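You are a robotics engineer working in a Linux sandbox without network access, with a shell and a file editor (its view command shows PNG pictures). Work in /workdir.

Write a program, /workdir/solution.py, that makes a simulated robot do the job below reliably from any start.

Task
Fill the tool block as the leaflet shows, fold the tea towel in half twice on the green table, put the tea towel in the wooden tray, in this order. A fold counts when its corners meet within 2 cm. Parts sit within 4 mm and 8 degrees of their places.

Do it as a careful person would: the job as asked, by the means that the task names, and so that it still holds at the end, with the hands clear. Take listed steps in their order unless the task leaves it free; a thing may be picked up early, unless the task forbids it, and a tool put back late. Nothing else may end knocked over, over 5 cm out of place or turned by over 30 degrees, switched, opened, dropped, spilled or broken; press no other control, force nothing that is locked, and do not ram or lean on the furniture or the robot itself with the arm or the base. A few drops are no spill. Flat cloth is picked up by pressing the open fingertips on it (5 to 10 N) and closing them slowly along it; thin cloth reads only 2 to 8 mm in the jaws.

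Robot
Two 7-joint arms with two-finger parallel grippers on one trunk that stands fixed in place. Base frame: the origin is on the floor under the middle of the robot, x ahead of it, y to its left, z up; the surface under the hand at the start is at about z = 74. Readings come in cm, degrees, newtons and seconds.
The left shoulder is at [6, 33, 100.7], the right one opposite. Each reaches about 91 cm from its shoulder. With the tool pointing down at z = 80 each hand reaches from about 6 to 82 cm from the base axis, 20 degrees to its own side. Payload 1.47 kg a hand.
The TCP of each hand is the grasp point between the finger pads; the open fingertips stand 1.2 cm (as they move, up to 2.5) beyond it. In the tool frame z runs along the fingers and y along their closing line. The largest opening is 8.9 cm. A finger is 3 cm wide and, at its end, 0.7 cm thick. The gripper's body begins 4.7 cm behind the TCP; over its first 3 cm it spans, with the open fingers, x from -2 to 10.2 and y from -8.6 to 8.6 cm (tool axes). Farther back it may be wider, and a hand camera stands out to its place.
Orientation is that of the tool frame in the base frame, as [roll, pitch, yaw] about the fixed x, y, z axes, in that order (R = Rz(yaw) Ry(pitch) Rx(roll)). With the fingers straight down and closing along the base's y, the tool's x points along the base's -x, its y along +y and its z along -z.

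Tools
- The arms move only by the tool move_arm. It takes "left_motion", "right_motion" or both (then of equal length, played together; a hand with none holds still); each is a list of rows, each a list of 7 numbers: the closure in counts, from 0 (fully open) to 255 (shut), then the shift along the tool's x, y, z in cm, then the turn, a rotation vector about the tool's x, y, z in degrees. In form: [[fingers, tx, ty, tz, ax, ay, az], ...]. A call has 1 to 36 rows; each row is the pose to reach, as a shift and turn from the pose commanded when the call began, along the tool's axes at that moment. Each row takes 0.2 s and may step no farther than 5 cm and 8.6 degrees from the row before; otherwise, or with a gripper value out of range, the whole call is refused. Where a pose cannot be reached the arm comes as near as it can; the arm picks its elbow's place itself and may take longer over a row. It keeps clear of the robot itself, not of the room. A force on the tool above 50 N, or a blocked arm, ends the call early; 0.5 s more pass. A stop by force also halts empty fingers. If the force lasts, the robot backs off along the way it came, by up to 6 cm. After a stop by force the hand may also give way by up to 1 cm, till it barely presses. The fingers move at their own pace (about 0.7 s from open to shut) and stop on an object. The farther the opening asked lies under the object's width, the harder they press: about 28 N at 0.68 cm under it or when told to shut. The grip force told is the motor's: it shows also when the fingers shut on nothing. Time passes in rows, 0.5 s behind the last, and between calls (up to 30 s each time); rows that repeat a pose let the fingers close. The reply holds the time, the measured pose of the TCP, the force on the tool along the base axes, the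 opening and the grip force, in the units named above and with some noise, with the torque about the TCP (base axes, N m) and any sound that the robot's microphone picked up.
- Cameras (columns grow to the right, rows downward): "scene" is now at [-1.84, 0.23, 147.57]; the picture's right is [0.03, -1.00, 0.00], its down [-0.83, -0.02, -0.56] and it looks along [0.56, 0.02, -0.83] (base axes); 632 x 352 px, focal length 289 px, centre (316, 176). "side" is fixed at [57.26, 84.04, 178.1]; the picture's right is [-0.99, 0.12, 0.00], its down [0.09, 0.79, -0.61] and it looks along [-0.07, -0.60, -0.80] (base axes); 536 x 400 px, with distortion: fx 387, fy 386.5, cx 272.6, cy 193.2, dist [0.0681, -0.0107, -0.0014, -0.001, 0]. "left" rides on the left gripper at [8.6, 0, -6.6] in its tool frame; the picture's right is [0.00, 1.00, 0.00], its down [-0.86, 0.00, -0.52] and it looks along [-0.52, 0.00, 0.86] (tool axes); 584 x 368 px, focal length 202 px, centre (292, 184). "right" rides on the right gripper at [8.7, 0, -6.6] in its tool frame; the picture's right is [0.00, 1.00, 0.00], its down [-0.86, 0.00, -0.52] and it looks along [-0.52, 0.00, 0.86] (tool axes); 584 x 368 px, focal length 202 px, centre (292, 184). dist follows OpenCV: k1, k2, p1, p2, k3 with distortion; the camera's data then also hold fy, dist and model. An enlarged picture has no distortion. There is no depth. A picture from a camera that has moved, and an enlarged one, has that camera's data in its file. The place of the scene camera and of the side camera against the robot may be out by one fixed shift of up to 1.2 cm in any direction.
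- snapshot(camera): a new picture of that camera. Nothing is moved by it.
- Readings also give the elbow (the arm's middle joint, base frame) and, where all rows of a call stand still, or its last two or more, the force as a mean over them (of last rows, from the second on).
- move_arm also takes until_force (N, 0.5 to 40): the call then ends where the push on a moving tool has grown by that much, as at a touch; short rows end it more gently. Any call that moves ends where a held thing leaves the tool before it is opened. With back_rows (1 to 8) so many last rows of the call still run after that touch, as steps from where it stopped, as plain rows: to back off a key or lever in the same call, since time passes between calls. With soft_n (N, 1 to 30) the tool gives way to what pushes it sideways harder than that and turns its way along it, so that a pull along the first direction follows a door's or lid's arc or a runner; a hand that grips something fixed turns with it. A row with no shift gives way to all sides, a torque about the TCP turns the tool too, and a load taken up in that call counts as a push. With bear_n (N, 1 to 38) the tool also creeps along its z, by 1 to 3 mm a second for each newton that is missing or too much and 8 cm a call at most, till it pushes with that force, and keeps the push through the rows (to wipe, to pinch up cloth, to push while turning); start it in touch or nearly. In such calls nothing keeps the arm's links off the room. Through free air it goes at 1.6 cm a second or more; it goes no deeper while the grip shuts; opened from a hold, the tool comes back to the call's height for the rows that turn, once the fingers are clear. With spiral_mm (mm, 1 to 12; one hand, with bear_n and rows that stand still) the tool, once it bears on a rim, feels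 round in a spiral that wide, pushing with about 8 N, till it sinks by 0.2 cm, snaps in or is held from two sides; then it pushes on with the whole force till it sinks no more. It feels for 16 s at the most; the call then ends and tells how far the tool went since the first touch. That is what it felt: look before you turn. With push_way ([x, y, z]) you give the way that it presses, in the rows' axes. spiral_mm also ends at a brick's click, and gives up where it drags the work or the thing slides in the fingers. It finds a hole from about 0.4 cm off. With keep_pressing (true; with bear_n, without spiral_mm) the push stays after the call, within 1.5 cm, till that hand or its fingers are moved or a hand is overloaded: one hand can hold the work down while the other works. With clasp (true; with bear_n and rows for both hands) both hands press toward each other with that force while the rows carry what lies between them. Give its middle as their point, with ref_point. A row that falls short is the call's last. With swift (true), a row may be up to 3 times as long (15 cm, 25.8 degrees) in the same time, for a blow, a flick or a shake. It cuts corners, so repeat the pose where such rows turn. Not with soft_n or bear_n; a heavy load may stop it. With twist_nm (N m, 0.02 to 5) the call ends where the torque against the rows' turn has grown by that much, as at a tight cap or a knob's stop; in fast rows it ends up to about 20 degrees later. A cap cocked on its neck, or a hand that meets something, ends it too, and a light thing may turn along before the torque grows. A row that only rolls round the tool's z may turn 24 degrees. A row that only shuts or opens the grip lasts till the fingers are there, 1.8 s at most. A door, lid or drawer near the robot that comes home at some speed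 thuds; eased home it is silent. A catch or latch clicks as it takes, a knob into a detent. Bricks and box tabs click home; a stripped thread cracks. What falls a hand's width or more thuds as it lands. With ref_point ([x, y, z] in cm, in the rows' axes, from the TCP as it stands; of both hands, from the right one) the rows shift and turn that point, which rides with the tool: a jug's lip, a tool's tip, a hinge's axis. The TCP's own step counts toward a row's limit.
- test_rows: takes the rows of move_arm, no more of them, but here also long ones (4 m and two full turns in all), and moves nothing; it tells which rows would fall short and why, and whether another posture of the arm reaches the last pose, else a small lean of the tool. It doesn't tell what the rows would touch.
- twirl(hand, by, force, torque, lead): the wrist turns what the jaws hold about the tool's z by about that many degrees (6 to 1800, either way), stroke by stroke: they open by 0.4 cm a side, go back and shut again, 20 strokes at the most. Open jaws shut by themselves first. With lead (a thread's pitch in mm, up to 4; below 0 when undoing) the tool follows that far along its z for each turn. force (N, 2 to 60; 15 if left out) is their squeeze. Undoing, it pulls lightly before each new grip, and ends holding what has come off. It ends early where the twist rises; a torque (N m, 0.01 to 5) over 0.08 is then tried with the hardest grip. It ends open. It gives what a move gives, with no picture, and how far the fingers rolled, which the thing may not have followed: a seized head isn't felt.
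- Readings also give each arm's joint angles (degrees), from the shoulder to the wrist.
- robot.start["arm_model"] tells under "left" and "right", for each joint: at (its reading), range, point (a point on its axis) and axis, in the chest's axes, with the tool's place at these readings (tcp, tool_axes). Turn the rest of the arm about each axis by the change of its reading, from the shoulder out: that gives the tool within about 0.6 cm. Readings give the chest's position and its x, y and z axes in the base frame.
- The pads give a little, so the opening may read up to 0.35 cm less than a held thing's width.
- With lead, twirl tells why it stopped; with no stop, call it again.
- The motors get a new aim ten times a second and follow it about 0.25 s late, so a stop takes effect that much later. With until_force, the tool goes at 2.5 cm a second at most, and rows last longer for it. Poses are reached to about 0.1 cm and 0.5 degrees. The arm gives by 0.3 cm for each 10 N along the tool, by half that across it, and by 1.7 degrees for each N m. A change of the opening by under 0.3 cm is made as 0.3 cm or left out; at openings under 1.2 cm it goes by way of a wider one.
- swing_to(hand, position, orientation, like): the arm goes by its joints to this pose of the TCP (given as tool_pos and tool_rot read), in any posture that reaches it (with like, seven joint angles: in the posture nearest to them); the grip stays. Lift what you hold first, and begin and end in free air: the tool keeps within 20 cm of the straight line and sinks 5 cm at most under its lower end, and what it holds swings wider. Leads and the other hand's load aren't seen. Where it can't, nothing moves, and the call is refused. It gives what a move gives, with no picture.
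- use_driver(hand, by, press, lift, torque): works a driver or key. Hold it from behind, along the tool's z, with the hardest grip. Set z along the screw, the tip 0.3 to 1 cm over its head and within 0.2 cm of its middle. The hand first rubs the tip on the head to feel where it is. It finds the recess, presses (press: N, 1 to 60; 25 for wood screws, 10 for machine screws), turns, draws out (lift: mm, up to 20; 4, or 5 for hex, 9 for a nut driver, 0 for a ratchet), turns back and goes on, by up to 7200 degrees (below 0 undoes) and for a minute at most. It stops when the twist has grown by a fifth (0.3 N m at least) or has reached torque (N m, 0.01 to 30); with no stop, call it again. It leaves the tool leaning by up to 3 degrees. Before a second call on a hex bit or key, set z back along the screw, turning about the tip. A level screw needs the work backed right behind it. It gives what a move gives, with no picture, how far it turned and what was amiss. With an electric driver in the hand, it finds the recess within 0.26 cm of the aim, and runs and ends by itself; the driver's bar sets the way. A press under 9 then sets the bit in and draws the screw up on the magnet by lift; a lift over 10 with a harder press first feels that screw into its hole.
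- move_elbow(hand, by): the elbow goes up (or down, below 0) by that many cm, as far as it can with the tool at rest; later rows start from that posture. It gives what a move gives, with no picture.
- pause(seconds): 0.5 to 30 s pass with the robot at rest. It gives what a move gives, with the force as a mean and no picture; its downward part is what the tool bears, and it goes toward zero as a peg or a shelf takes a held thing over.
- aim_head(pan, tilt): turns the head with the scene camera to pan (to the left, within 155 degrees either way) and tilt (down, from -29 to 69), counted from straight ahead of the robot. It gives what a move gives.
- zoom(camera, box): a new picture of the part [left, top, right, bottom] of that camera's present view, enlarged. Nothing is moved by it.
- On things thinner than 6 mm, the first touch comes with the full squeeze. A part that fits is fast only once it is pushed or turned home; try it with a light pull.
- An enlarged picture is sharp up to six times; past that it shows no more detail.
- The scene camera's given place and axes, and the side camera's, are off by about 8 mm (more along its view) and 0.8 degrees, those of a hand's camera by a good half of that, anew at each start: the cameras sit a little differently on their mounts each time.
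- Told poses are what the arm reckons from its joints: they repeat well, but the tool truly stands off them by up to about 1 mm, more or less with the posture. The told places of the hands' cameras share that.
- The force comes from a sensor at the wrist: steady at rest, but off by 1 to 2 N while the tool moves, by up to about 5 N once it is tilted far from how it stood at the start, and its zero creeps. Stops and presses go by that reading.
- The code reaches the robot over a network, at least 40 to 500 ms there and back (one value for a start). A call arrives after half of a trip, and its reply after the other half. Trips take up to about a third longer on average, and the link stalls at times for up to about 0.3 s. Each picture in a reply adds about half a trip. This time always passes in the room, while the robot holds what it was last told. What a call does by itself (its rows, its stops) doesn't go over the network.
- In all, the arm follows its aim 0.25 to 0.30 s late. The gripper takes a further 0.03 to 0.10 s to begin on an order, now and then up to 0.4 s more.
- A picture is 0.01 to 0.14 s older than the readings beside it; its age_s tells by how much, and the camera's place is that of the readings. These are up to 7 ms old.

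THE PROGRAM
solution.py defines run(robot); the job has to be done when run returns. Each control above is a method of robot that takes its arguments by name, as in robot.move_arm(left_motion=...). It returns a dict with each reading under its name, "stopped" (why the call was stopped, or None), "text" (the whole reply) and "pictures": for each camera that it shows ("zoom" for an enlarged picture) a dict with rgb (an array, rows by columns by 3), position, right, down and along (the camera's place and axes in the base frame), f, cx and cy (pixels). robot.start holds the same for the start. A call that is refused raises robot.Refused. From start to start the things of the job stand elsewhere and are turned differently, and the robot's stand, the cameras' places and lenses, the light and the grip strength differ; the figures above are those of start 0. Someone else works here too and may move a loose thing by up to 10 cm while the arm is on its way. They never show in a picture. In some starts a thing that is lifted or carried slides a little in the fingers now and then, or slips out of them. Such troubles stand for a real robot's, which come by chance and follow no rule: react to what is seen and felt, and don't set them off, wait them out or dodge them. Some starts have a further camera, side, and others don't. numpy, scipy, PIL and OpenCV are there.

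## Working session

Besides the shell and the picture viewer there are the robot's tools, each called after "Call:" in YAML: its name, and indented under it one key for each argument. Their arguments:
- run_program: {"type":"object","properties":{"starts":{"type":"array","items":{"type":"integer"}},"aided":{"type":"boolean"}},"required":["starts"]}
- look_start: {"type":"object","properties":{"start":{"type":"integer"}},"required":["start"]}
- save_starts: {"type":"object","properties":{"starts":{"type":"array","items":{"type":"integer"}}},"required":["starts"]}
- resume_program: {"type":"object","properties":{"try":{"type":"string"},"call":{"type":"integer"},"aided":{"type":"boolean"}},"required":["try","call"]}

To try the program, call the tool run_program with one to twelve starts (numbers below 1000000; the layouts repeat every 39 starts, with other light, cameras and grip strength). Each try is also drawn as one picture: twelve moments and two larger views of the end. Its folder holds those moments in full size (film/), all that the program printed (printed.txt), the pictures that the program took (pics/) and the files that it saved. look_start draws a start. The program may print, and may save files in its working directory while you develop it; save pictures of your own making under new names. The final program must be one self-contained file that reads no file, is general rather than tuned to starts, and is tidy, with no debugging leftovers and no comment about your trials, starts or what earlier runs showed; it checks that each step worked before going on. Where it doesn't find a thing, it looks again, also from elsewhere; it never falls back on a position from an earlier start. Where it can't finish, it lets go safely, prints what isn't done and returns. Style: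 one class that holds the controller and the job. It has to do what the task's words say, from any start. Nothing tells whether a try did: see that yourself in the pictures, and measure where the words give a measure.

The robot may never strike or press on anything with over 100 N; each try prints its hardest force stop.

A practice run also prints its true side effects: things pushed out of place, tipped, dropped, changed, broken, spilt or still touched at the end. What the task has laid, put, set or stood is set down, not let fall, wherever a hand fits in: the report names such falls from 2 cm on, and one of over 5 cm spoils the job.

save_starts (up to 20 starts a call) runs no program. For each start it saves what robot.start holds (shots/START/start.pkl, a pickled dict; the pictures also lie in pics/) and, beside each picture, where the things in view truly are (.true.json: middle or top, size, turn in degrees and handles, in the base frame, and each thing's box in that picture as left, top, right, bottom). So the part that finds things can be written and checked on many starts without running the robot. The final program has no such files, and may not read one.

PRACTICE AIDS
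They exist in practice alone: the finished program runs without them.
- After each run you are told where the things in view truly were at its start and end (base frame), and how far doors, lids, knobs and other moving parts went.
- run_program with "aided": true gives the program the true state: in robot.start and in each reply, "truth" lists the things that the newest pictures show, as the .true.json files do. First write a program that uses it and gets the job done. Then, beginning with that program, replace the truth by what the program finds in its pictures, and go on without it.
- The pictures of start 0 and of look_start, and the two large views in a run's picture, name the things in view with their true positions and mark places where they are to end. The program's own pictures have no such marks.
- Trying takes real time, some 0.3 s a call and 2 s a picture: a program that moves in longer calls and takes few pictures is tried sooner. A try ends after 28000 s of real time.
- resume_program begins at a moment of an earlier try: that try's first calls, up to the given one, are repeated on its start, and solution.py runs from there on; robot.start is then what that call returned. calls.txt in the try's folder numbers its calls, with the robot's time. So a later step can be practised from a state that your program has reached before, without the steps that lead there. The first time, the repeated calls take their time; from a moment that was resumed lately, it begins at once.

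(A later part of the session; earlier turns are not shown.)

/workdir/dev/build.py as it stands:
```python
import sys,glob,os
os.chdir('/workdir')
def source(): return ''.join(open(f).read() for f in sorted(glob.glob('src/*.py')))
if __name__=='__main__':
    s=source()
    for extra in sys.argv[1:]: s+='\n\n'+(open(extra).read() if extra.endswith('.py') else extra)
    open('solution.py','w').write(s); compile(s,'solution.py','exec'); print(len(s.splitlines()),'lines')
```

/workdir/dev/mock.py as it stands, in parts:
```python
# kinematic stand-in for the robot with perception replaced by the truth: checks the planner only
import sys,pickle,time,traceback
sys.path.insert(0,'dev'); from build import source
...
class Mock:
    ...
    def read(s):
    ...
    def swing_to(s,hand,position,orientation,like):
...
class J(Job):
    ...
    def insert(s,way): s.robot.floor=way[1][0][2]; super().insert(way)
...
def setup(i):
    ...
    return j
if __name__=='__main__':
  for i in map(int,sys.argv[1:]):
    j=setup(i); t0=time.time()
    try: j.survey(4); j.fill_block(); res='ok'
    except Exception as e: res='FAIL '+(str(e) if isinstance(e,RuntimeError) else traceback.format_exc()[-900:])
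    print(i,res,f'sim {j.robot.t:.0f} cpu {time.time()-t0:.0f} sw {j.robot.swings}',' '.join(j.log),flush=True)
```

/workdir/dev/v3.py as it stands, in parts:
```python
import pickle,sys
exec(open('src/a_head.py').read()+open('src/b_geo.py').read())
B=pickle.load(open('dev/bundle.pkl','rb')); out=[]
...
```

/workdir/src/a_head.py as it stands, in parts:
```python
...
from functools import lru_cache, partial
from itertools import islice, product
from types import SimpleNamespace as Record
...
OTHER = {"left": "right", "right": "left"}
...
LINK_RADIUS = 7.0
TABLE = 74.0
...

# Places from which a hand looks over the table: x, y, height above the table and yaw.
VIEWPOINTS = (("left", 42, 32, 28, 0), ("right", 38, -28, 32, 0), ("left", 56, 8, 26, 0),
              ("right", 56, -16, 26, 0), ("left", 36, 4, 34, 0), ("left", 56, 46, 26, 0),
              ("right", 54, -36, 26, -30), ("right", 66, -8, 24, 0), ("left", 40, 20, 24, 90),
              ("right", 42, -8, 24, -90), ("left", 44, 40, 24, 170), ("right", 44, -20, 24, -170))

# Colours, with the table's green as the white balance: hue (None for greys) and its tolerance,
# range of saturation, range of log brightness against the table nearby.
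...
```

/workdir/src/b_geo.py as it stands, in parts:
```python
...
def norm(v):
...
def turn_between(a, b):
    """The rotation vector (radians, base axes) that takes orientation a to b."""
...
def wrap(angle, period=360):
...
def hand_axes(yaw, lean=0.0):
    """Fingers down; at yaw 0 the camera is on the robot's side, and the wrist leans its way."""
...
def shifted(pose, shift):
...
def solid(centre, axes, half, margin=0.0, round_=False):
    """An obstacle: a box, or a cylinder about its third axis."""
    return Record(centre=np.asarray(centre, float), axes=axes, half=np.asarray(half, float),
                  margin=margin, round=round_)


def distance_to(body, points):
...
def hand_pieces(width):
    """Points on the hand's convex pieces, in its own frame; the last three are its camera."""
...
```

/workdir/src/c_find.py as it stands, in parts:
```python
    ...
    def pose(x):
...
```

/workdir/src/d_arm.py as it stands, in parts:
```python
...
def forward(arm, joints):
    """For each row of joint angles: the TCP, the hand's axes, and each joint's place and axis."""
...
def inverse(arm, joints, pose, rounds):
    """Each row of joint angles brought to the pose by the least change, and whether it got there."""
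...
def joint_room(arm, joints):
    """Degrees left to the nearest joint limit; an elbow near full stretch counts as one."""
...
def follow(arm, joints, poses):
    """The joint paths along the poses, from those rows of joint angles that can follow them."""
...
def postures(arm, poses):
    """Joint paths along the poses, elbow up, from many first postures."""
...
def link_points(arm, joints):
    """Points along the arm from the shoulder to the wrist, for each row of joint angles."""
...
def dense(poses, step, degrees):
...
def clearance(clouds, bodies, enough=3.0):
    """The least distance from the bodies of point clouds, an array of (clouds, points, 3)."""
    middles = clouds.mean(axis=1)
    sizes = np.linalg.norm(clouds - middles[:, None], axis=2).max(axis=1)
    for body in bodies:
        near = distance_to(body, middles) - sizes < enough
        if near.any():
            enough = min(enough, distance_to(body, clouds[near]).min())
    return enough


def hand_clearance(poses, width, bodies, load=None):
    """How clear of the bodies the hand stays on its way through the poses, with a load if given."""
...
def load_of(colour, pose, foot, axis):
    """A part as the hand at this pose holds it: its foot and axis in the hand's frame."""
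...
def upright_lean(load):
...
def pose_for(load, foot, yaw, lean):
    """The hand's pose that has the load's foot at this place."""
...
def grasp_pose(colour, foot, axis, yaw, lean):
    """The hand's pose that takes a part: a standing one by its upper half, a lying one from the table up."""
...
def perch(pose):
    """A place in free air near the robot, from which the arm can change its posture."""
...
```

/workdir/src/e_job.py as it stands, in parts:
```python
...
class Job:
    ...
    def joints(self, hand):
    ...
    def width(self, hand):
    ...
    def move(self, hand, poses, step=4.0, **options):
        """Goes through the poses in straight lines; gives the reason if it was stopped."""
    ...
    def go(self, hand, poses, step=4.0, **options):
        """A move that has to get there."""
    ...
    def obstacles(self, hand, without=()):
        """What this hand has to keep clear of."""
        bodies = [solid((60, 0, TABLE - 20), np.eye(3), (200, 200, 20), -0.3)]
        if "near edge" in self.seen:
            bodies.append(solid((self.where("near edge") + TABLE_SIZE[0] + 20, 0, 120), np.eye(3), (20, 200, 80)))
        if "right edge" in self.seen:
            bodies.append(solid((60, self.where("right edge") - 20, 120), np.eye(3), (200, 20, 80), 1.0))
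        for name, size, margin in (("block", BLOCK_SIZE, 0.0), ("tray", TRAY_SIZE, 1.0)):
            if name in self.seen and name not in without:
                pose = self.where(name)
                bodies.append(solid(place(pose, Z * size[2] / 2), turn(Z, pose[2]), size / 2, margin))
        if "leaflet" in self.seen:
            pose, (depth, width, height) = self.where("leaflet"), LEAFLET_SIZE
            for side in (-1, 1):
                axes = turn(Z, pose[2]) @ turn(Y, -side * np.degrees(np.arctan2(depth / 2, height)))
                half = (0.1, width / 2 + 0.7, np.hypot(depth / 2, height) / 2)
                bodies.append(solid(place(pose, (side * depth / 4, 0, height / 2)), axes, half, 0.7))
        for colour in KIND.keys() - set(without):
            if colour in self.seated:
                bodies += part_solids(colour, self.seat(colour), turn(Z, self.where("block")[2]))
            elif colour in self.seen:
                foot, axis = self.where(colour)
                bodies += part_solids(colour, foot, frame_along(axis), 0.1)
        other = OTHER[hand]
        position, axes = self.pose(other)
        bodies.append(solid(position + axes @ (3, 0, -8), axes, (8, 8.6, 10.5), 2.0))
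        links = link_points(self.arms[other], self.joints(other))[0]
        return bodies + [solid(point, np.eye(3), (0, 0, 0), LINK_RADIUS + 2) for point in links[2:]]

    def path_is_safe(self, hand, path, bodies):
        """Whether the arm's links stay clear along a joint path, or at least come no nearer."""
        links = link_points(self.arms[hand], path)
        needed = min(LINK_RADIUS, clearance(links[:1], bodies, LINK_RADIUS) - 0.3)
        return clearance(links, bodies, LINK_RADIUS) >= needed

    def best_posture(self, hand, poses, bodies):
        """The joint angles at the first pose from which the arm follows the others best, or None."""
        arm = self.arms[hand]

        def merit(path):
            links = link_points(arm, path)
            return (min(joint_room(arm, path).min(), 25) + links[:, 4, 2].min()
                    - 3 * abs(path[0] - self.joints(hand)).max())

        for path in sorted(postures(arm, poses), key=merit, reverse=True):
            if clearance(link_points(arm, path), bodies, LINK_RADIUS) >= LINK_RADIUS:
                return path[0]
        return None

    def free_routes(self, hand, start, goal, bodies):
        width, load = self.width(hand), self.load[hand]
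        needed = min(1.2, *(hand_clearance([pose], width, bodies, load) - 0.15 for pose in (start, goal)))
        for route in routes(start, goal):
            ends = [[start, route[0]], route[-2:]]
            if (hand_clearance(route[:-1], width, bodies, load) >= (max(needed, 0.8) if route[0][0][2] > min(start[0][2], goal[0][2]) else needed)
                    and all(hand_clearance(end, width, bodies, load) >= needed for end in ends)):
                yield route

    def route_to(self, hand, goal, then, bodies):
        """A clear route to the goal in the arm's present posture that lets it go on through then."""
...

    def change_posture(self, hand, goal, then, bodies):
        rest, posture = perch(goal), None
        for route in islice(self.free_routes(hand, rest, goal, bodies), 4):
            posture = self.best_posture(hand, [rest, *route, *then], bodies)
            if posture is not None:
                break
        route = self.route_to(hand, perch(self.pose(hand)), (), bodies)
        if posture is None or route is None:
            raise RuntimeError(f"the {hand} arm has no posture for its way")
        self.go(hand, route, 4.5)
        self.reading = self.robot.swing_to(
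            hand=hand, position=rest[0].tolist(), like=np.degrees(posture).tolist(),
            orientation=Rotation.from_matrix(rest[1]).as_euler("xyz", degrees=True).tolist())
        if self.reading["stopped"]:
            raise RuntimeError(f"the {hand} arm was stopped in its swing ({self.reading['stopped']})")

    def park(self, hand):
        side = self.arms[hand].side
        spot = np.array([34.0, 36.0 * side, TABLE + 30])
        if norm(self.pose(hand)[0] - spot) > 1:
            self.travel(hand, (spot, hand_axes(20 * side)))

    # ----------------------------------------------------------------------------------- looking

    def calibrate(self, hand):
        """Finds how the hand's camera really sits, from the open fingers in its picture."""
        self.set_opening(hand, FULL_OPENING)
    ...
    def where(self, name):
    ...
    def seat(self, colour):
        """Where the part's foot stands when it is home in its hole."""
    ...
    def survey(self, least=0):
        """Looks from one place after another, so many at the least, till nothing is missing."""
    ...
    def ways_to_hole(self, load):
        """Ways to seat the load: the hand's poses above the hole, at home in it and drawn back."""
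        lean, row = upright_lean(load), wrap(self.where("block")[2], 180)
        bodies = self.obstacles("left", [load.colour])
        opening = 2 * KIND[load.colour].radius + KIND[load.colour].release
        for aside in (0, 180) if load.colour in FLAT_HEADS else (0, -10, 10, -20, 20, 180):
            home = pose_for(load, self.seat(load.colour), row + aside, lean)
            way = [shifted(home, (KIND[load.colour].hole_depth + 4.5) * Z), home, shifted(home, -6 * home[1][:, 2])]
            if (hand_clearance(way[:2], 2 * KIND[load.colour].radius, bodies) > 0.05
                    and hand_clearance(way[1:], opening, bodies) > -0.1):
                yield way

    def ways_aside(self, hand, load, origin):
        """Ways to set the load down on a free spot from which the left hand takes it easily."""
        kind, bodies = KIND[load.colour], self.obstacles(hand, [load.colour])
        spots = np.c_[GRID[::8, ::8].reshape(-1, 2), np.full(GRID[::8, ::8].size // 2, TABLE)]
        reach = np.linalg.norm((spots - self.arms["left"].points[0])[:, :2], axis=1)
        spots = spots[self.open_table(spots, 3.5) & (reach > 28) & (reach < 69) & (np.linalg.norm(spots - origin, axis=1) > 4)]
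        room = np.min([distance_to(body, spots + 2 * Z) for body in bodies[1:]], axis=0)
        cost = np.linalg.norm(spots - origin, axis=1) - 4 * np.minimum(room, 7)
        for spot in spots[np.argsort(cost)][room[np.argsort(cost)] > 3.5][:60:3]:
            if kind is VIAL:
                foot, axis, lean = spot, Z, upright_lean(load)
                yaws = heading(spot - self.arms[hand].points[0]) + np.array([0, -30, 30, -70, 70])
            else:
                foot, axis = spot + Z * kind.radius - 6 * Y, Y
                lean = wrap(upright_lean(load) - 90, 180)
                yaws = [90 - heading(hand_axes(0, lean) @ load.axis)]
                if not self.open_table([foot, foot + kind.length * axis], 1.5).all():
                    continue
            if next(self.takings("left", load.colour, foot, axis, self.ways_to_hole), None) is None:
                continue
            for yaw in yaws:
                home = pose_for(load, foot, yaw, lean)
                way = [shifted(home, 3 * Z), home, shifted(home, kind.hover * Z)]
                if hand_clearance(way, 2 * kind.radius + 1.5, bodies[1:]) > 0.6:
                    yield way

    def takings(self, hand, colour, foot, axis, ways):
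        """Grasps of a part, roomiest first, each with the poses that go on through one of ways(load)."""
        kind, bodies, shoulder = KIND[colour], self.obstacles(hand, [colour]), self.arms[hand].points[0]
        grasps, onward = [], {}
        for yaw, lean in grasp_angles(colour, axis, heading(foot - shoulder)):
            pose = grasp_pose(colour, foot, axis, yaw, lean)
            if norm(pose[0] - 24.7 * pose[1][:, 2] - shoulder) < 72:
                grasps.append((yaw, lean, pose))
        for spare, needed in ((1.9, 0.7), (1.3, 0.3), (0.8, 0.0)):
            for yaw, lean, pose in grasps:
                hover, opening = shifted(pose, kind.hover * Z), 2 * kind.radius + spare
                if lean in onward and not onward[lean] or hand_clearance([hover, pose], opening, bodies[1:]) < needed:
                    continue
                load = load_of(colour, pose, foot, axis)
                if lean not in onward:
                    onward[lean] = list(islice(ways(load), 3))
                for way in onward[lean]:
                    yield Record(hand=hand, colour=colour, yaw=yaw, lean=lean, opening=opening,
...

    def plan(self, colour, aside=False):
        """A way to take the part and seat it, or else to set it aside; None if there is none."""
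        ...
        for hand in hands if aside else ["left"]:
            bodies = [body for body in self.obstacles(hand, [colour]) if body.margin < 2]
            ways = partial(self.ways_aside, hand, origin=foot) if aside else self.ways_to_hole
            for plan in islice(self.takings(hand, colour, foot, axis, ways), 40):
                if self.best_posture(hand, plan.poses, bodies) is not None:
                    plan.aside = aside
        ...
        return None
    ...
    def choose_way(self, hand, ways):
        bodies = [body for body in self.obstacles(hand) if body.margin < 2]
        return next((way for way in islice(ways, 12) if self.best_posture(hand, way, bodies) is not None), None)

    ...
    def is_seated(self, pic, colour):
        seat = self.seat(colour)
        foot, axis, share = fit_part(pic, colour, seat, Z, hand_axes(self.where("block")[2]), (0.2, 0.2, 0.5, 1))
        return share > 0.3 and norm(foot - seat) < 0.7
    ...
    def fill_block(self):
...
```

```bash
cd /workdir && kill -- -$(cat /tmp/bash_jobs.1000/8d163f66b52a/pid); cat /tmp/bash_jobs.1000/8d163f66b52a/stdout; export OMP_NUM_THREADS=1 OPENBLAS_NUM_THREADS=1; timeout -s INT 60 python -u -m cProfile -s cumtime dev/mock.py 0 2>&1 | uniq -c | cut -c1-200 | head -50
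```

```text
     21 Trying again: the right arm has no posture for its way.
      1 0 FAIL the block isn't filled sim 24 cpu 8 sw 2 blu-47/3.4 blu-47/3.4 blu-47/3.4 blu-47/3.4 blu-47/3.4 blu-47/3.4 blu-47/3.4 blu-47/3.4 blu-47/3.4 blu-47/3.4 blu-47/3.4 blu-47/3.4 blu-47/3.4 b
      1          7171256 function calls (7146729 primitive calls) in 8.405 seconds
      1 
      1    Ordered by: cumulative time
      1 
      1    ncalls  tottime  percall  cumtime  percall filename:lineno(function)
      1     528/1    0.023    0.000    8.409    8.409 {built-in method builtins.exec}
      1         1    0.001    0.001    8.409    8.409 mock.py:1(<module>)
      1         1    0.001    0.001    7.074    7.074 <string>:1314(fill_block)
      1        26    0.000    0.000    6.019    0.231 <string>:936(travel)
      1        22    0.000    0.000    5.423    0.246 <string>:963(park)
      1        21    0.001    0.000    5.380    0.256 mock.py:43(pick)
      1        21    0.000    0.000    5.380    0.256 <string>:1188(pick)
      1        21    0.000    0.000    5.380    0.256 <string>:1182(make_room)
      1        51    0.002    0.000    4.861    0.095 <string>:927(route_to)
      1      1003    0.241    0.000    4.607    0.005 <string>:732(hand_clearance)
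      1      4080    0.380    0.000    4.237    0.001 <string>:721(clearance)
      1       324    0.004    0.000    4.161    0.013 <string>:918(free_routes)
      1        23    0.001    0.000    3.138    0.136 <string>:947(change_posture)
      1    186318    1.381    0.000    2.980    0.000 <string>:142(distance_to)
      1      1659    0.455    0.000    2.354    0.001 <string>:665(inverse)
      1      7739    0.006    0.000    2.137    0.000 {built-in method builtins.all}
      1       750    0.001    0.000    2.128    0.003 <string>:924(<genexpr>)
      1       271    0.025    0.000    1.830    0.007 <string>:684(follow)
      1        21    0.001    0.000    1.691    0.081 <string>:1301(next_plan)
      1        44    0.000    0.000    1.687    0.038 <string>:904(best_posture)
      1        21    0.001    0.000    1.686    0.080 <string>:1167(plan)
      1        72    0.003    0.000    1.366    0.019 __init__.py:1(<module>)
      1        44    0.002    0.000    1.297    0.029 <string>:697(postures)
      1    623125    1.145    0.000    1.145    0.000 {method 'reduce' of 'numpy.ufunc' objects}
      1    200658    0.538    0.000    1.140    0.000 _linalg.py:2623(norm)
      1      7366    0.546    0.000    0.791    0.000 <string>:652(forward)
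      1        22    0.000    0.000    0.662    0.030 <string>:1088(survey)
      1        42    0.001    0.000    0.555    0.013 <string>:1147(takings)
      1     648/7    0.003    0.000    0.526    0.075 <frozen importlib._bootstrap>:1349(_find_and_load)
      1     646/7    0.002    0.000    0.526    0.075 <frozen importlib._bootstrap>:1304(_find_and_load_unlocked)
      1     619/7    0.002    0.000    0.525    0.075 <frozen importlib._bootstrap>:911(_load_unlocked)
      1     506/7    0.001    0.000    0.525    0.075 <frozen importlib._bootstrap_external>:1017(exec_module)
      1   1526/15    0.002    0.000    0.523    0.035 <frozen importlib._bootstrap>:480(_call_with_frames_removed)
      1       222    0.000    0.000    0.512    0.002 <string>:920(<genexpr>)
      1    104585    0.357    0.000    0.431    0.000 shape_base.py:380(stack)
      1        63    0.001    0.000    0.417    0.007 <string>:1109(ways_to_hole)
      1   525/178    0.001    0.000    0.401    0.002 <frozen importlib._bootstrap>:1398(_handle_fromlist)
      1    199452    0.076    0.000    0.382    0.000 {method 'max' of 'numpy.ndarray' objects}
      1      7735    0.123    0.000    0.369    0.000 numeric.py:1556(cross)
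      1      1282    0.030    0.000    0.357    0.000 <string>:707(link_points)
      1    511/81    0.001    0.000    0.354    0.004 {built-in method builtins.__import__}
      1 31045/24229    0.014    0.000    0.352    0.000 {built-in method builtins.sorted}
      1      1136    0.006    0.000    0.340    0.000 <string>:908(merit)
```

```bash
cd /workdir && export OMP_NUM_THREADS=1 OPENBLAS_NUM_THREADS=1; cat > dev/t2.py <<'E'
import sys; sys.path.insert(0,'dev')
from mock import *
j=setup(0); j.survey(4)
h='right'; print(j.pose('left')[0],j.pose('right')[0],np.degrees(j.joints(h)))
goal=(np.array([34,-36,104.]),hand_axes(-20)); B=j.obstacles(h)
print(hand_clearance([goal],0,B),hand_clearance([j.pose(h)],0,B))
r=next(j.free_routes(h,j.pose(h),goal,B)); P=follow(j.arms[h],j.joints(h),[j.pose(h),*r]); print(P.shape)
P=postures(j.arms[h],[goal]); print(np.degrees(P[:,0]))
for p in P: print(clearance(link_points(j.arms[h],p),B,20),end=' ')
E
timeout 100 python dev/t2.py
```

```text
[ 34.  36. 104.] [ 56. -16. 100.] [[ 139.   -24.6 -108.2   98.1  -24.2   75.1 -144.3]]
3.0 3.0
(0, 5, 7)
[[  52.8  -55.1  -37.4  136.6  -29.9   91.8 -131.9]
 [  70.5  -67.7  -42.5  134.7  -39.8  102.6 -118.9]
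 [  37.1  -47.3  -29.5  137.7  -21.3   85.9 -142.3]
 [  66.6  -64.6  -41.8  135.2  -37.7   99.8 -121.8]
 [  52.8  -55.1  -37.5  136.6  -30.    91.8 -131.9]
 [  72.7  -69.5  -42.7  134.4  -40.9  104.2 -117.3]
 [  33.2  -45.8  -27.1  137.9  -19.2   84.8 -144.7]
 [  55.1  -56.5  -38.4  136.4  -31.2   93.  -130.3]
 [  35.   -46.5  -28.2  137.8  -20.1   85.3 -143.6]
 [  61.3  -60.7  -40.5  135.8  -34.7   96.4 -125.8]
 [  17.4  -41.5  -16.8  138.5  -11.2   81.9 -153.7]
 [  38.5  -47.8  -30.3  137.6  -22.    86.3 -141.4]
 [   9.2  -40.2  -11.   138.7   -7.2   81.1 -158.2]
 [  45.3  -51.   -34.   137.2  -25.7   88.6 -137. ]
 [  -8.1  -39.3    1.4  138.8    0.9   80.5 -167.1]
 [   6.9  -40.    -9.4  138.7   -6.1   80.9 -159.4]
 [  31.3  -45.2  -26.   138.   -18.2   84.4 -145.8]
 [  23.6  -42.9  -21.   138.3  -14.2   82.8 -150.3]
 [ -69.6  -58.    39.2  136.2   32.5   94.2  156.5]
 [  17.7  -41.6  -17.   138.5  -11.3   82.  -153.6]
 [ -53.7  -49.2   32.   137.5   23.6   87.3  167.3]
 [ -68.9  -57.6   39.   136.3   32.1   93.8  157. ]]
2.3117513100476117 -4.961216068087403 9.27182686743776 -3.545663696107553 2.2850763162727006 -5.68075994114632 10.995376421422485 1.2828790447083378 10.212487261649358 -1.3886844870561035 17.4714972140006 8.701287250727091 20 5.661170728673987 20 20 11.778023278602447 14.990507560296493 20 17.36034810311962 20 20 
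```

```bash
cd /workdir && python - <<'E'
p='src/d_arm.py'; s=open(p).read()
s=s.replace('''    for body in bodies:
        near = distance_to(body, middles) - sizes < enough
''','''    centres, extents = np.array([body.centre for body in bodies]), [body.extent for body in bodies]
    gaps = (np.linalg.norm(middles[:, None] - centres, axis=2) - sizes[:, None]).min(axis=0) - extents
    for body in compress(bodies, gaps < enough):
        near = distance_to(body, middles) - sizes < enough
''')
open(p,'w').write(s)
p='src/b_geo.py'; s=open(p).read()
s=s.replace('margin=margin, round=round_)','margin=margin, round=round_, extent=norm(half) + margin)')
open(p,'w').write(s)
p='src/a_head.py'; s=open(p).read()
s=s.replace('import islice','import compress, islice')
a=s.index('# Places from which'); b=s.index('# Colours, with')
s=s[:a]+'''# Places from which a hand looks over the table: x, y, height above the table and yaw.
VIEWPOINTS = (("left", 42, 32, 28, 10), ("right", 38, -28, 32, -5), ("left", 56, 8, 26, -5),
              ("right", 56, -18, 26, 0), ("left", 36, 4, 34, -10), ("left", 56, 46, 26, 25),
              ("right", 54, -36, 26, -30), ("right", 66, -8, 24, 5), ("left", 40, 20, 24, 90),
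              ("right", 42, -8, 24, -90), ("left", 44, 40, 24, 170), ("right", 44, -20, 24, -170))

'''+s[b:]
open(p,'w').write(s)
p='src/e_job.py'; s=open(p).read()
a=s.index('    def path_is_safe'); b=s.index('    def free_routes')
s=s[:a]+'''    def path_is_safe(self, hand, path, bodies):
        """Whether the arm's links stay clear along a joint path, or at least come little nearer."""
        links = link_points(self.arms[hand], path)
        needed = min(LINK_RADIUS, clearance(links[:1], bodies, LINK_RADIUS) - 0.3)
        return clearance(links, bodies, LINK_RADIUS) >= needed

    def good_postures(self, hand, poses, bodies):
        """Joint angles at the first pose from which the arm can follow the others, best first."""
        arm = self.arms[hand]

        def merit(path):
            elbow = link_points(arm, path)[:, 4]
            return min(joint_room(arm, path).min(), 25) + elbow[:, 2].min() - 3 * abs(path[0] - self.joints(hand)).max()

        for path in sorted(postures(arm, poses), key=merit, reverse=True):
            if clearance(link_points(arm, path), bodies, LINK_RADIUS + 1) > LINK_RADIUS + 0.7:
                yield path[0]

    def can_follow(self, hand, poses, without=()):
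        bodies = self.obstacles(hand, [*without, "other arm"])
        return next(self.good_postures(hand, poses, bodies), None) is not None

'''+s[b:]
a=s.index('    def change_posture'); b=s.index('    def park')
s=s[:a]+'''    def change_posture(self, hand, goal, then, bodies):
        """Swings the arm, high above the table, into a posture that suits the goal."""
        start, rest = self.pose(hand), perch(goal)
        for spot in (perch(start), shifted(start, max(TABLE + 24 - start[0][2], 0) * Z)):
            route = self.route_to(hand, spot, (), bodies)
            if route:
                self.go(hand, route, 4.5)
                break
        else:
            raise RuntimeError(f"the {hand} hand can't get up into free air")
        for route in islice(self.free_routes(hand, rest, goal, bodies), 4):
            for posture in self.good_postures(hand, [rest, *route, *then], bodies):
                line = np.linspace(self.joints(hand)[0], posture, 25)
                poses = list(zip(*forward(self.arms[hand], line)[:2]))
                if self.path_is_safe(hand, line, bodies) and hand_clearance(poses, self.width(hand), bodies, self.load[hand]) > 2:
                    return self.swing(hand, rest, posture)
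        raise RuntimeError(f"the {hand} arm has no posture for its way")

    def swing(self, hand, pose, posture):
        angles = Rotation.from_matrix(pose[1]).as_euler("xyz", degrees=True)
        self.reading = self.robot.swing_to(hand=hand, position=pose[0].tolist(), orientation=angles.tolist(),
                                           like=np.degrees(posture).tolist())
        if self.reading["stopped"]:
            raise RuntimeError(f"the {hand} arm was stopped in its swing ({self.reading['stopped']})")

'''+s[b:]
s=s.replace('''        other = OTHER[hand]
''','''        if "other arm" in without:
            return bodies
        other = OTHER[hand]
''')
s=s.replace('''            bodies = [body for body in self.obstacles(hand, [colour]) if body.margin < 2]
''','').replace('if self.best_posture(hand, plan.poses, bodies) is not None:','if self.can_follow(hand, plan.poses, [colour]):')
s=s.replace('''        bodies = [body for body in self.obstacles(hand) if body.margin < 2]
        return next((way for way in islice(ways, 12) if self.best_posture(hand, way, bodies) is not None), None)''','''        return next((way for way in islice(ways, 12) if self.can_follow(hand, way)), None)''')
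s=s.replace('self.obstacles("left", [load.colour])','self.obstacles("left", [load.colour, "other arm"])').replace('self.obstacles(hand, [load.colour])','self.obstacles(hand, [load.colour, "other arm"])').replace('self.obstacles(hand, [colour]), self.arms','self.obstacles(hand, [colour, "other arm"]), self.arms')
s=s.replace('hand_axes(20 * side)','hand_axes(30 * side)')
open(p,'w').write(s)
p='dev/mock.py'; s=open(p).read()
s=s.replace("    j=setup(i); t0=time.time()\n","    j=setup(i); t0=time.time(); signal.alarm(90); msgs.clear()\n").replace("import sys,","import signal,sys,").replace("if __name__=='__main__':\n","""def boom(*a): raise TimeoutError
signal.signal(signal.SIGALRM,boom)
import collections,builtins
msgs=collections.Counter()
if __name__=='__main__':
  def print(*a,**k):
    if len(a)==1: msgs[a[0][14:]]+=1
    else: builtins.print(*a,**k)
""").replace("' '.join(j.log),flush","' '.join(j.log)[:260],dict(msgs),flush").replace("traceback.format_exc()[-900:]","repr(e)+' '+'>'.join(f.name for f in traceback.extract_tb(e.__traceback__))")
open(p,'w').write(s)
E
export OMP_NUM_THREADS=1 OPENBLAS_NUM_THREADS=1; (python dev/mock.py 0 1 2 & python dev/mock.py 3 4 5; wait) 2>&1 | cut -c1-700
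```

```text
3 FAIL the block isn't filled sim 61 cpu 4 sw 0 blu-47/3.4 pur-47/2.8 {"the left hand can't get up into free air.": 21}
0 FAIL TimeoutError() <module>>fill_block>next_plan>plan>takings>ways_aside>takings>ways_to_hole>hand_clearance>clearance>distance_to>norm>boom sim 118 cpu 90 sw 1 blu-47/3.4 pur-47/3.4 red-47/2.8 {'no part that is due can be taken.': 6}
4 FAIL TimeoutError() <module>>fill_block>next_plan>plan>takings>ways_aside>takings>ways_to_hole>hand_clearance>clearance>distance_to>boom sim 164 cpu 90 sw 4 blu-47/3.4 pur-47/2.3 red-47/3.4 pin-25/3.4 {'no part that is due can be taken.': 4}
1 FAIL TimeoutError() <module>>fill_block>next_plan>plan>takings>ways_aside>takings>ways_to_hole>hand_clearance>clearance>distance_to>norm>boom sim 174 cpu 90 sw 2 blu-47/2.8 pur-47/3.4 pin-47/3.4 red*l-47/3.4 red-47/3.4 {'no part that is due can be taken.': 5}
5 FAIL TimeoutError() <module>>fill_block>next_plan>plan>takings>ways_aside>takings>ways_to_hole>pose_for>hand_axes>turn>boom sim 153 cpu 90 sw 3 blu-47/3.4 pur-47/3.4 red-47/3.4 pin-47/3.4 whi*l0/4.9 whi*l0/4.9 whi*l0/4.9 whi*l0/4.9 {"the left hand can't get up into free air.": 4}
2 FAIL the block isn't filled sim 1452 cpu 77 sw 2 blu-47/3.4 pur-47/2.8 red*l-47/3.4 red*l-47/3.4 red*l-47/3.4 red*l-47/3.4 red*l-47/3.4 red*l-47/3.4 red*l-47/3.4 red*l-47/3.4 red*l-47/3.4 red*l-47/3.4 red*l-47/3.4 red*l-47/3.4 red*l-47/3.4 red*l-47/3.4 red*l-47/3.4 red*l-47/3.4 red*l-47/3.4 red*l-47/3.4 red* {}
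```

```bash
cd /workdir && export OMP_NUM_THREADS=1 OPENBLAS_NUM_THREADS=1; cat > dev/t2.py <<'E'
import sys; sys.path.insert(0,'dev')
from mock import *
for i in (0,1):
  j=setup(i); print('block',j.where('block'))
  for c in KIND: del j.seen[c]
  for c,leans in (('yellow',(-52,-47,-42,-35)),('black',(-10,0,15,30,45))):
    j.seated=set(TOOLS if c=='yellow' else KIND)-{c}
    for lean in leans:
        f,u=(np.array([40,20,74.75]),Y) if c=='yellow' else (np.array([40,20,74.]),Z)
        g=grasp_pose(c,f,u,90,lean); L=load_of(c,g,f,u); row=wrap(j.where('block')[2],180)
        home=pose_for(L,j.seat(c),row,upright_lean(L)); B=j.obstacles('left',[c,'other arm'])
        up=shifted(home,(KIND[c].hole_depth+4.5)*Z); back=shifted(home,-6*home[1][:,2]); w=2*KIND[c].radius
        per=[min(distance_to(b,home[0]+p@home[1].T).min() for b in B) for p in hand_pieces(round(w+KIND[c].release,1))]
        print(c,lean,round(upright_lean(L)),'%.2f %.2f'%(hand_clearance([up,home],w,B),hand_clearance([home,back],w+KIND[c].release,B)),np.array(per[:6]+per[12:]))
E
timeout 100 python dev/t2.py
```

```text
block [59.5 33.7 89.   0. ]
yellow -52 38 -0.35 -0.35 [ 0.7  1.4  1.2  1.   1.7  2.7 -0.3  3.9  2.7  2.8  1.4]
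yellow -47 43 -0.35 -0.35 [ 0.7  1.4  1.2  1.   1.6  2.7 -0.3  3.8  2.7  2.8  2.1]
yellow -42 48 -0.35 -0.38 [ 0.7  1.4  1.2  1.   1.6  2.7 -0.3  3.7  1.7  2.9  2.7]
yellow -35 55 -0.35 -0.40 [ 0.7  1.4  1.2  0.9  1.5  2.6 -0.3  3.7  0.5  2.4  3. ]
black -10 -10 -0.60 -0.60 [ 1.6  2.5  2.2  2.9  3.1  6.3 -0.6  6.4  2.6  2.9  4. ]
black 0 0 -0.70 -0.65 [ 1.8  2.7  2.8  3.6  3.7  6.8 -0.4  7.2  2.5  2.6  3.6]
black 15 15 -0.62 -0.62 [ 1.4  2.4  2.   2.5  2.8  5.9 -0.6  5.7  2.5  2.5  3.4]
black 30 30 -0.35 -0.33 [ 0.8  1.7  1.3  1.5  2.   5.  -0.3  3.3  1.3  2.8  3.4]
black 45 45 -0.35 -0.34 [ 0.5  1.3  0.9  0.9  1.5  4.3 -0.3  2.7  1.3  1.7  2.4]
block [ 61.5  37.5 -90.    0. ]
yellow -52 38 -0.35 -0.35 [ 0.7  1.4  1.2  1.   1.7  2.6 -0.3  3.9  2.7  2.8  1.4]
yellow -47 43 -0.35 -0.35 [ 0.7  1.4  1.2  0.9  1.6  2.6 -0.3  3.8  2.7  2.8  2.1]
yellow -42 48 -0.35 -0.38 [ 0.7  1.4  1.2  0.9  1.6  2.6 -0.3  3.7  1.7  2.9  2.7]
yellow -35 55 -0.35 -0.40 [ 0.7  1.4  1.2  0.9  1.5  2.6 -0.3  3.3  0.5  2.4  3. ]
black -10 -10 -0.60 -0.60 [ 1.6  2.5  2.2  2.9  3.1  6.3 -0.6  6.4  2.5  2.9  4. ]
black 0 0 -0.70 -0.65 [ 1.8  2.7  2.8  3.6  3.7  6.8 -0.4  7.2  2.5  2.6  3.6]
black 15 15 -0.62 -0.62 [ 1.4  2.4  2.   2.5  2.8  5.9 -0.6  5.7  2.5  2.5  3.4]
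black 30 30 -0.35 -0.33 [ 0.8  1.7  1.3  1.5  2.   5.  -0.3  3.3  1.3  2.8  3.4]
black 45 45 -0.35 -0.34 [ 0.5  1.3  0.9  0.9  1.5  4.3 -0.3  2.7  1.3  1.7  2.4]
```

```bash
cd /workdir && export OMP_NUM_THREADS=1 OPENBLAS_NUM_THREADS=1; sed -i 's/wrap(self.where("block")\[2\], 180)/wrap(self.where("block")[2] - 90, 180)/; s/hand_axes(self.where("block")\[2\]), (0.2/hand_axes(self.where("block")[2] - 90), (0.2/' src/e_job.py; sed -i "s/wrap(j.where('block')\[2\],180)/wrap(j.where('block')[2]-90,180)/" dev/t2.py; timeout 100 python dev/t2.py;  (python dev/mock.py 0 1 2 & python dev/mock.py 3 4 5; wait) 2>&1 | cut -c1-500
```

```text
block [59.5 33.7 89.   0. ]
yellow -52 38 1.45 1.29 [ 1.7  1.3  2.   2.4  2.4  4.2  2.8 10.5  7.4  8.3 10. ]
yellow -47 43 1.45 1.30 [ 1.6  1.3  2.1  2.8  2.5  4.6  3.3 11.1  6.2  6.9  8.7]
yellow -42 48 1.45 1.30 [ 1.5  1.3  2.2  3.1  2.6  5.   3.8 11.7  5.1  5.6  7.5]
yellow -35 55 1.33 1.31 [ 1.3  1.3  2.3  3.4  2.8  5.5  4.4 12.7  3.5  3.7  5.7]
black -10 -10 0.41 0.16 [0.8 0.2 1.1 2.4 1.4 4.6 2.6 8.2 1.2 1.3 2. ]
black 0 0 0.43 0.18 [0.7 0.2 1.1 2.5 1.5 3.3 0.9 7.2 2.1 2.1 2.2]
black 15 15 -0.61 -0.67 [ 0.8  0.2  1.   0.6  1.4  0.6 -0.5  6.3  4.6  4.6  3.1]
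black 30 30 -0.56 -0.68 [ 0.8  0.2  0.4  0.4 -0.2 -0.3 -0.3  6.1  6.5  6.5  4.8]
black 45 45 -0.69 -0.69 [ 0.7  0.2  0.2  0.2 -0.1  0.  -0.7  6.6  4.9  5.6  7.3]
block [ 61.5  37.5 -90.    0. ]
yellow -52 38 1.45 1.29 [ 1.7  1.3  2.   2.4  2.4  4.2  2.8 10.5  6.9  8.3  9.1]
yellow -47 43 1.45 1.30 [ 1.6  1.3  2.1  2.8  2.5  4.6  3.3 11.1  6.2  6.9  8.5]
yellow -42 48 1.45 1.30 [ 1.5  1.3  2.2  3.1  2.6  5.   3.8 11.7  5.1  5.6  7.5]
yellow -35 55 1.33 1.31 [ 1.3  1.3  2.3  3.4  2.8  5.5  4.4 12.7  3.5  3.7  5.7]
black -10 -10 -0.67 -0.67 [ 0.8  0.2  1.1  1.1  1.4  1.5 -0.7  6.5  9.1  9.1  6.2]
black 0 0 0.43 0.18 [ 0.8  0.2  1.1  2.5  1.5  3.3  0.9  7.2 10.1 10.2  7.9]
black 15 15 0.40 0.15 [ 0.8  0.2  1.   2.4  1.4  4.6  3.2  8.9 10.4 10.5 10.7]
black 30 30 0.41 0.16 [ 0.8  0.2  1.1  2.3  1.3  4.5  4.2 11.4  8.4  9.5 11.1]
black 45 45 0.40 0.15 [ 0.7  0.2  1.2  2.5  1.5  4.6  4.4 14.2  4.9  5.6  7.4]
3 FAIL the block isn't filled sim 151 cpu 6 sw 1 blu-47/3.4 pur-47/2.8 red-47/3.4 yel-47/3.4 {'no part that is due can be taken.': 21}
0 FAIL the block isn't filled sim 154 cpu 6 sw 2 blu-47/3.4 pur-47/3.4 red-47/2.8 yel-47/3.4 {'no part that is due can be taken.': 21}
1 FAIL the block isn't filled sim 56 cpu 4 sw 2 blu-47/2.8 pur-47/3.4 pur-47/3.4 pur-47/3.4 pur-47/3.4 pur-47/3.4 pur-47/3.4 pur-47/3.4 pur-47/3.4 pur-47/3.4 pur-47/3.4 pur-47/3.4 pur-47/3.4 pur-47/3.4 pur-47/3.4 pur-47/3.4 pur-47/3.4 pur-47/3.4 pur-47/3.4 pur-47/3.4 pur-47/3.4 pur-47/3.4 {"the left hand can't get up into free air.": 21}
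4 FAIL the block isn't filled sim 65 cpu 5 sw 4 blu-47/3.4 pur-47/2.3 pur-47/2.3 pur-47/2.3 pur-47/2.3 pur-47/2.3 pur-47/2.3 pur-47/2.3 pur-47/2.3 pur-47/2.3 pur-47/2.3 pur-47/2.3 pur-47/2.3 pur-47/2.3 pur-47/2.3 pur-47/2.3 pur-47/2.3 pur-47/2.3 pur-47/2.3 pur-47/2.3 pur-47/2.3 pur-47/2.3 {"the left hand can't get up into free air.": 21}
5 FAIL the block isn't filled sim 303 cpu 10 sw 4 blu-47/3.4 pur-47/3.4 red-47/3.4 yel-47/3.4 pin-47/3.4 whi0/4.9 gre0/4.9 bro15/4.9 ora15/4.9 bla30/4.9 {"the left hand can't get up into free air.": 21}
2 FAIL the block isn't filled sim 163 cpu 15 sw 3 blu-47/3.4 pur-47/2.8 red-47/3.4 yel-47/2.8 pin-47/2.8 pin-47/2.8 pin-47/2.8 pin-47/2.8 pin-47/2.8 pin-47/2.8 pin-47/2.8 pin-47/2.8 pin-47/2.8 pin-47/2.8 pin-47/2.8 pin-47/2.8 pin-47/2.8 pin-47/2.8 pin-47/2.8 pin-47/2.8 pin-47/2.8 pin-47/2.8 pin-47/2.8 pin-47/ {'the left arm has no posture for its way.': 21}
```

```bash
cd /workdir && export OMP_NUM_THREADS=1 OPENBLAS_NUM_THREADS=1; cat > dev/t2.py <<'E'
import sys; sys.path.insert(0,'dev')
from mock import *
def stop(j):
    def cl(): raise KeyError
    j.check_loads=cl
    try: j.survey(4); j.fill_block()
    except KeyError: pass
for i in (1,4,5):
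    j=setup(i); stop(j); h='left'; B=j.obstacles(h); s=j.pose(h); A=j.arms[h]
    print(i,s[0],np.degrees(j.joints(h)),j.load[h] is not None,hand_clearance([s],j.width(h),B,j.load[h]))
    for spot in (perch(s),shifted(s,(98-s[0][2])*Z)):
        rs=list(j.free_routes(h,s,spot,B)); print(len(rs),[len(follow(A,j.joints(h),[s,*r])) for r in rs[:5]],[j.path_is_safe(h,p,B) for r in rs[:5] for p in follow(A,j.joints(h),[s,*r])])
E
timeout 100 python dev/t2.py
```

```text
Trying again: the left hand can't get up into free air.
1 [57.8 42.2 86.8] [[  93.7  -30.6 -113.6  130.9 -118.7    6.9  -96.3]] False 3.0
24 [0, 0, 0, 0, 0] []
24 [0, 0, 0, 0, 0] []
Trying again: the left hand can't get up into free air.
4 [45.3 33.6 86.8] [[  54.9  -33.5  -73.1  158.2 -125.9   14.7  -87.6]] False 3.0
24 [0, 0, 0, 0, 0] []
24 [0, 0, 0, 0, 0] []
Trying again: the left hand can't get up into free air.
5 [76.2 -9.4 82. ] [[  13.9   72.7   40.7   47.3  -51.2   41.8 -161. ]] True 2.8000010653785123
24 [0, 0, 0, 0, 0] []
24 [0, 0, 0, 0, 0] []
```

```bash
cd /workdir && cat > dev/x_lim.py <<'E'
def run(robot):
    np.set_printoptions(precision=0,suppress=True,linewidth=200)
    j=Job(robot); h='left'; A=j.arms[h]
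    def leg(p,yaw,lean):
        goal=(np.array(p,float),hand_axes(yaw,lean)); q=j.joints(h); t=j.reading['time_s']
        for pose in dense([j.pose(h),goal],1,2)[1:]: q,ok=inverse(A,q,pose,10)
        st=j.move(h,[goal]); P=j.pose(h)
        print(p,yaw,lean,st,'err %.1f %.1f'%(norm(P[0]-goal[0]),np.degrees(norm(turn_between(P[1],goal[1])))),'t %.1f'%(j.reading['time_s']-t),np.degrees(j.joints(h)[0]),np.degrees(q[0]))
    for yaw in (0,-10,-20,-30,-45,-60,-30,0,30): leg((45,33,104),yaw,0)
    for lean in (20,40,55,70,40,0): leg((50,36,98),10,lean)
    leg((45,33,104),0,0)
    for by in (-4,-4,10): j.reading=robot.move_elbow(hand=h,by=by); print(by,np.degrees(j.joints(h)[0]),j.reading['left_elbow'],j.reading['time_s'])
E
python dev/build.py dev/x_lim.py
```

```text
1382 lines
```

Call:
run_program:
  starts: [0]
  aided: true

```text
start 0: the program ran to its end; ended at 36 s after 19 calls; force stops 0; side effects: none; picture: runs/009_start0/film.png
truly, at the start (base frame, cm): tool block middle [59.5, 33.7, 76.0], turned 89.0 degrees; little spade middle [41.1, 30.8, 74.7], turned -174.0 degrees; little rake middle [29.5, 25.2, 74.7], turned -180.0 degrees; little tamper middle [45.3, 33.1, 74.7], turned -180.0 degrees; little brush middle [35.3, 31.6, 74.7], turned 179.0 degrees; little dibber middle [50.7, 32.6, 74.7], turned 167.0 degrees; gravel vial middle [66.4, 6.8, 77.0], turned 146.0 degrees; sand vial middle [83.0, -2.7, 77.0], turned 166.0 degrees; charcoal vial middle [67.6, -9.2, 77.0], turned -148.0 degrees; chalk vial middle [84.6, 5.7, 77.0], turned 20.0 degrees; bark vial middle [64.5, 16.8, 77.0], turned -86.0 degrees; tea towel middle [42.8, -4.6, 74.1], its own corners [[28.8, -25.6, 74.1], [56.9, -24.7, 74.1], [56.2, 15.5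, 74.1], [28.1, 14.7, 74.1]], 100% lying open; green table top [66.5, 0.0, 74.0], turned 90.0 degrees; wooden tray top [58.4, -40.9, 74.5], turned 70.0 degrees; wooden tray middle [58.4, -40.9, 75.4], turned -110.0 degrees
truly, at the end (base frame, cm): tool block middle [59.5, 33.7, 76.0], turned 89.0 degrees; little spade middle [41.1, 30.8, 74.7], turned -174.0 degrees; little rake middle [29.5, 25.2, 74.7], turned -180.0 degrees; little tamper middle [45.3, 33.1, 74.7], turned -180.0 degrees; little brush middle [35.3, 31.6, 74.7], turned 179.0 degrees; little dibber middle [50.7, 32.6, 74.7], turned 167.0 degrees; gravel vial middle [66.4, 6.8, 77.0], turned 146.0 degrees; sand vial middle [83.0, -2.7, 77.0], turned 166.0 degrees; charcoal vial middle [67.6, -9.2, 77.0], turned -148.0 degrees; chalk vial middle [84.6, 5.7, 77.0], turned 20.0 degrees; bark vial middle [64.5, 16.8, 77.0], turned -86.0 degrees; tea towel middle [42.8, -4.6, 74.1], its own corners [[28.8, -25.6, 74.1], [56.9, -24.7, 74.1], [56.2, 15.5, 74.1], [28.1, 14.7, 74.1]], 100% lying open; green table top [66.5, 0.0, 74.0], turned 90.0 degrees; wooden tray top [58.4, -40.9, 74.5], turned 70.0 degrees; wooden tray middle [58.4, -40.9, 75.4], turned -110.0 degrees
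(45, 33, 104) 0 0 None err 0.0 0.0 t 1.9 [  32.  -20.  -27.  122.   -9.   75. -172.] [  32.  -20.  -27.  122.   -9.   75. -172.]
(45, 33, 104) -10 0 None err 0.0 0.1 t 1.7 [  50.  -24.  -42.  122.  -16.   77. -175.] [  46.  -23.  -38.  122.  -14.   77. -175.]
(45, 33, 104) -20 0 None err 0.1 0.2 t 1.6 [  69.  -34.  -54.  121.  -27.   82. -175.] [  69.  -34.  -54.  121.  -27.   82. -175.]
(45, 33, 104) -30 0 None err 0.1 0.3 t 1.6 [  82.  -47.  -58.  120.  -38.   89. -175.] [  82.  -47.  -58.  120.  -38.   90. -175.]
(45, 33, 104) -45 0 None err 0.1 0.1 t 1.8 [ 101.  -70.  -56.  117.  -55.  109. -175.] [ 100.  -69.  -56.  117.  -54.  108. -175.]
(45, 33, 104) -60 0 None err 0.1 0.1 t 1.8 [ 128.  -99.  -37.  113.  -74.  142. -175.] [ 123.  -94.  -41.  114.  -71.  136. -175.]
(45, 33, 104) -30 0 None err 0.1 0.3 t 2.3 [ 125.  -96.  -40.  114.  -72.  138. -147.] [ 125.  -96.  -39.  114.  -72.  138. -146.]
(45, 33, 104) 0 0 None err 0.1 0.1 t 2.3 [ 121.  -94.  -42.  114.  -70.  134. -118.] [ 121.  -93.  -42.  114.  -70.  134. -118.]
(45, 33, 104) 30 0 None err 0.1 0.1 t 2.2 [119. -91. -45. 114. -68. 131. -89.] [118. -90. -45. 114. -68. 131. -89.]
(50, 36, 98) 10 20 None err 0.0 0.3 t 2.2 [ 105. -100.  -53.  133.  -91.  115. -120.] [ 109. -105.  -49.  133.  -95.  121. -120.]
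(50, 36, 98) 10 40 None err 0.1 0.3 t 2.1 [  87.  -98.  -60.  151. -105.   94. -118.] [  93. -108.  -57.  152. -109.  105. -121.]
(50, 36, 98) 10 55 None err 0.0 0.4 t 1.9 [  75.  -96.  -68.  161. -121.   79. -114.] [  78. -103.  -68.  162. -124.   86. -117.]
(50, 36, 98) 10 70 None err 0.1 0.4 t 1.9 [  67.  -93.  -79.  167. -146.   68. -105.] [  67.  -97.  -81.  168. -147.   70. -108.]
(50, 36, 98) 10 40 None err 0.1 0.2 t 2.3 [  82.  -88.  -61.  150.  -99.   84. -117.] [  81.  -88.  -61.  150.  -99.   84. -117.]
(50, 36, 98) 10 0 None err 0.1 0.3 t 2.7 [ 102.  -74.  -65.  115.  -64.  104. -126.] [ 103.  -74.  -65.  115.  -65.  105. -126.]
(45, 33, 104) 0 0 None err 0.1 0.4 t 1.8 [ 102.  -72.  -55.  116.  -56.  111. -129.] [ 102.  -72.  -55.  117.  -56.  111. -129.]
-4 [ 109.  -80.  -51.  115.  -61.  119. -125.] [19.01, 58.5, 108.91] 33.3
-4 [ 115.  -88.  -47.  114.  -66.  127. -121.] [21.9, 57.68, 105.51] 34.6
10 [  98.  -67.  -57.  117.  -53.  106. -132.] [14.1, 57.9, 114.79] 36.0
```

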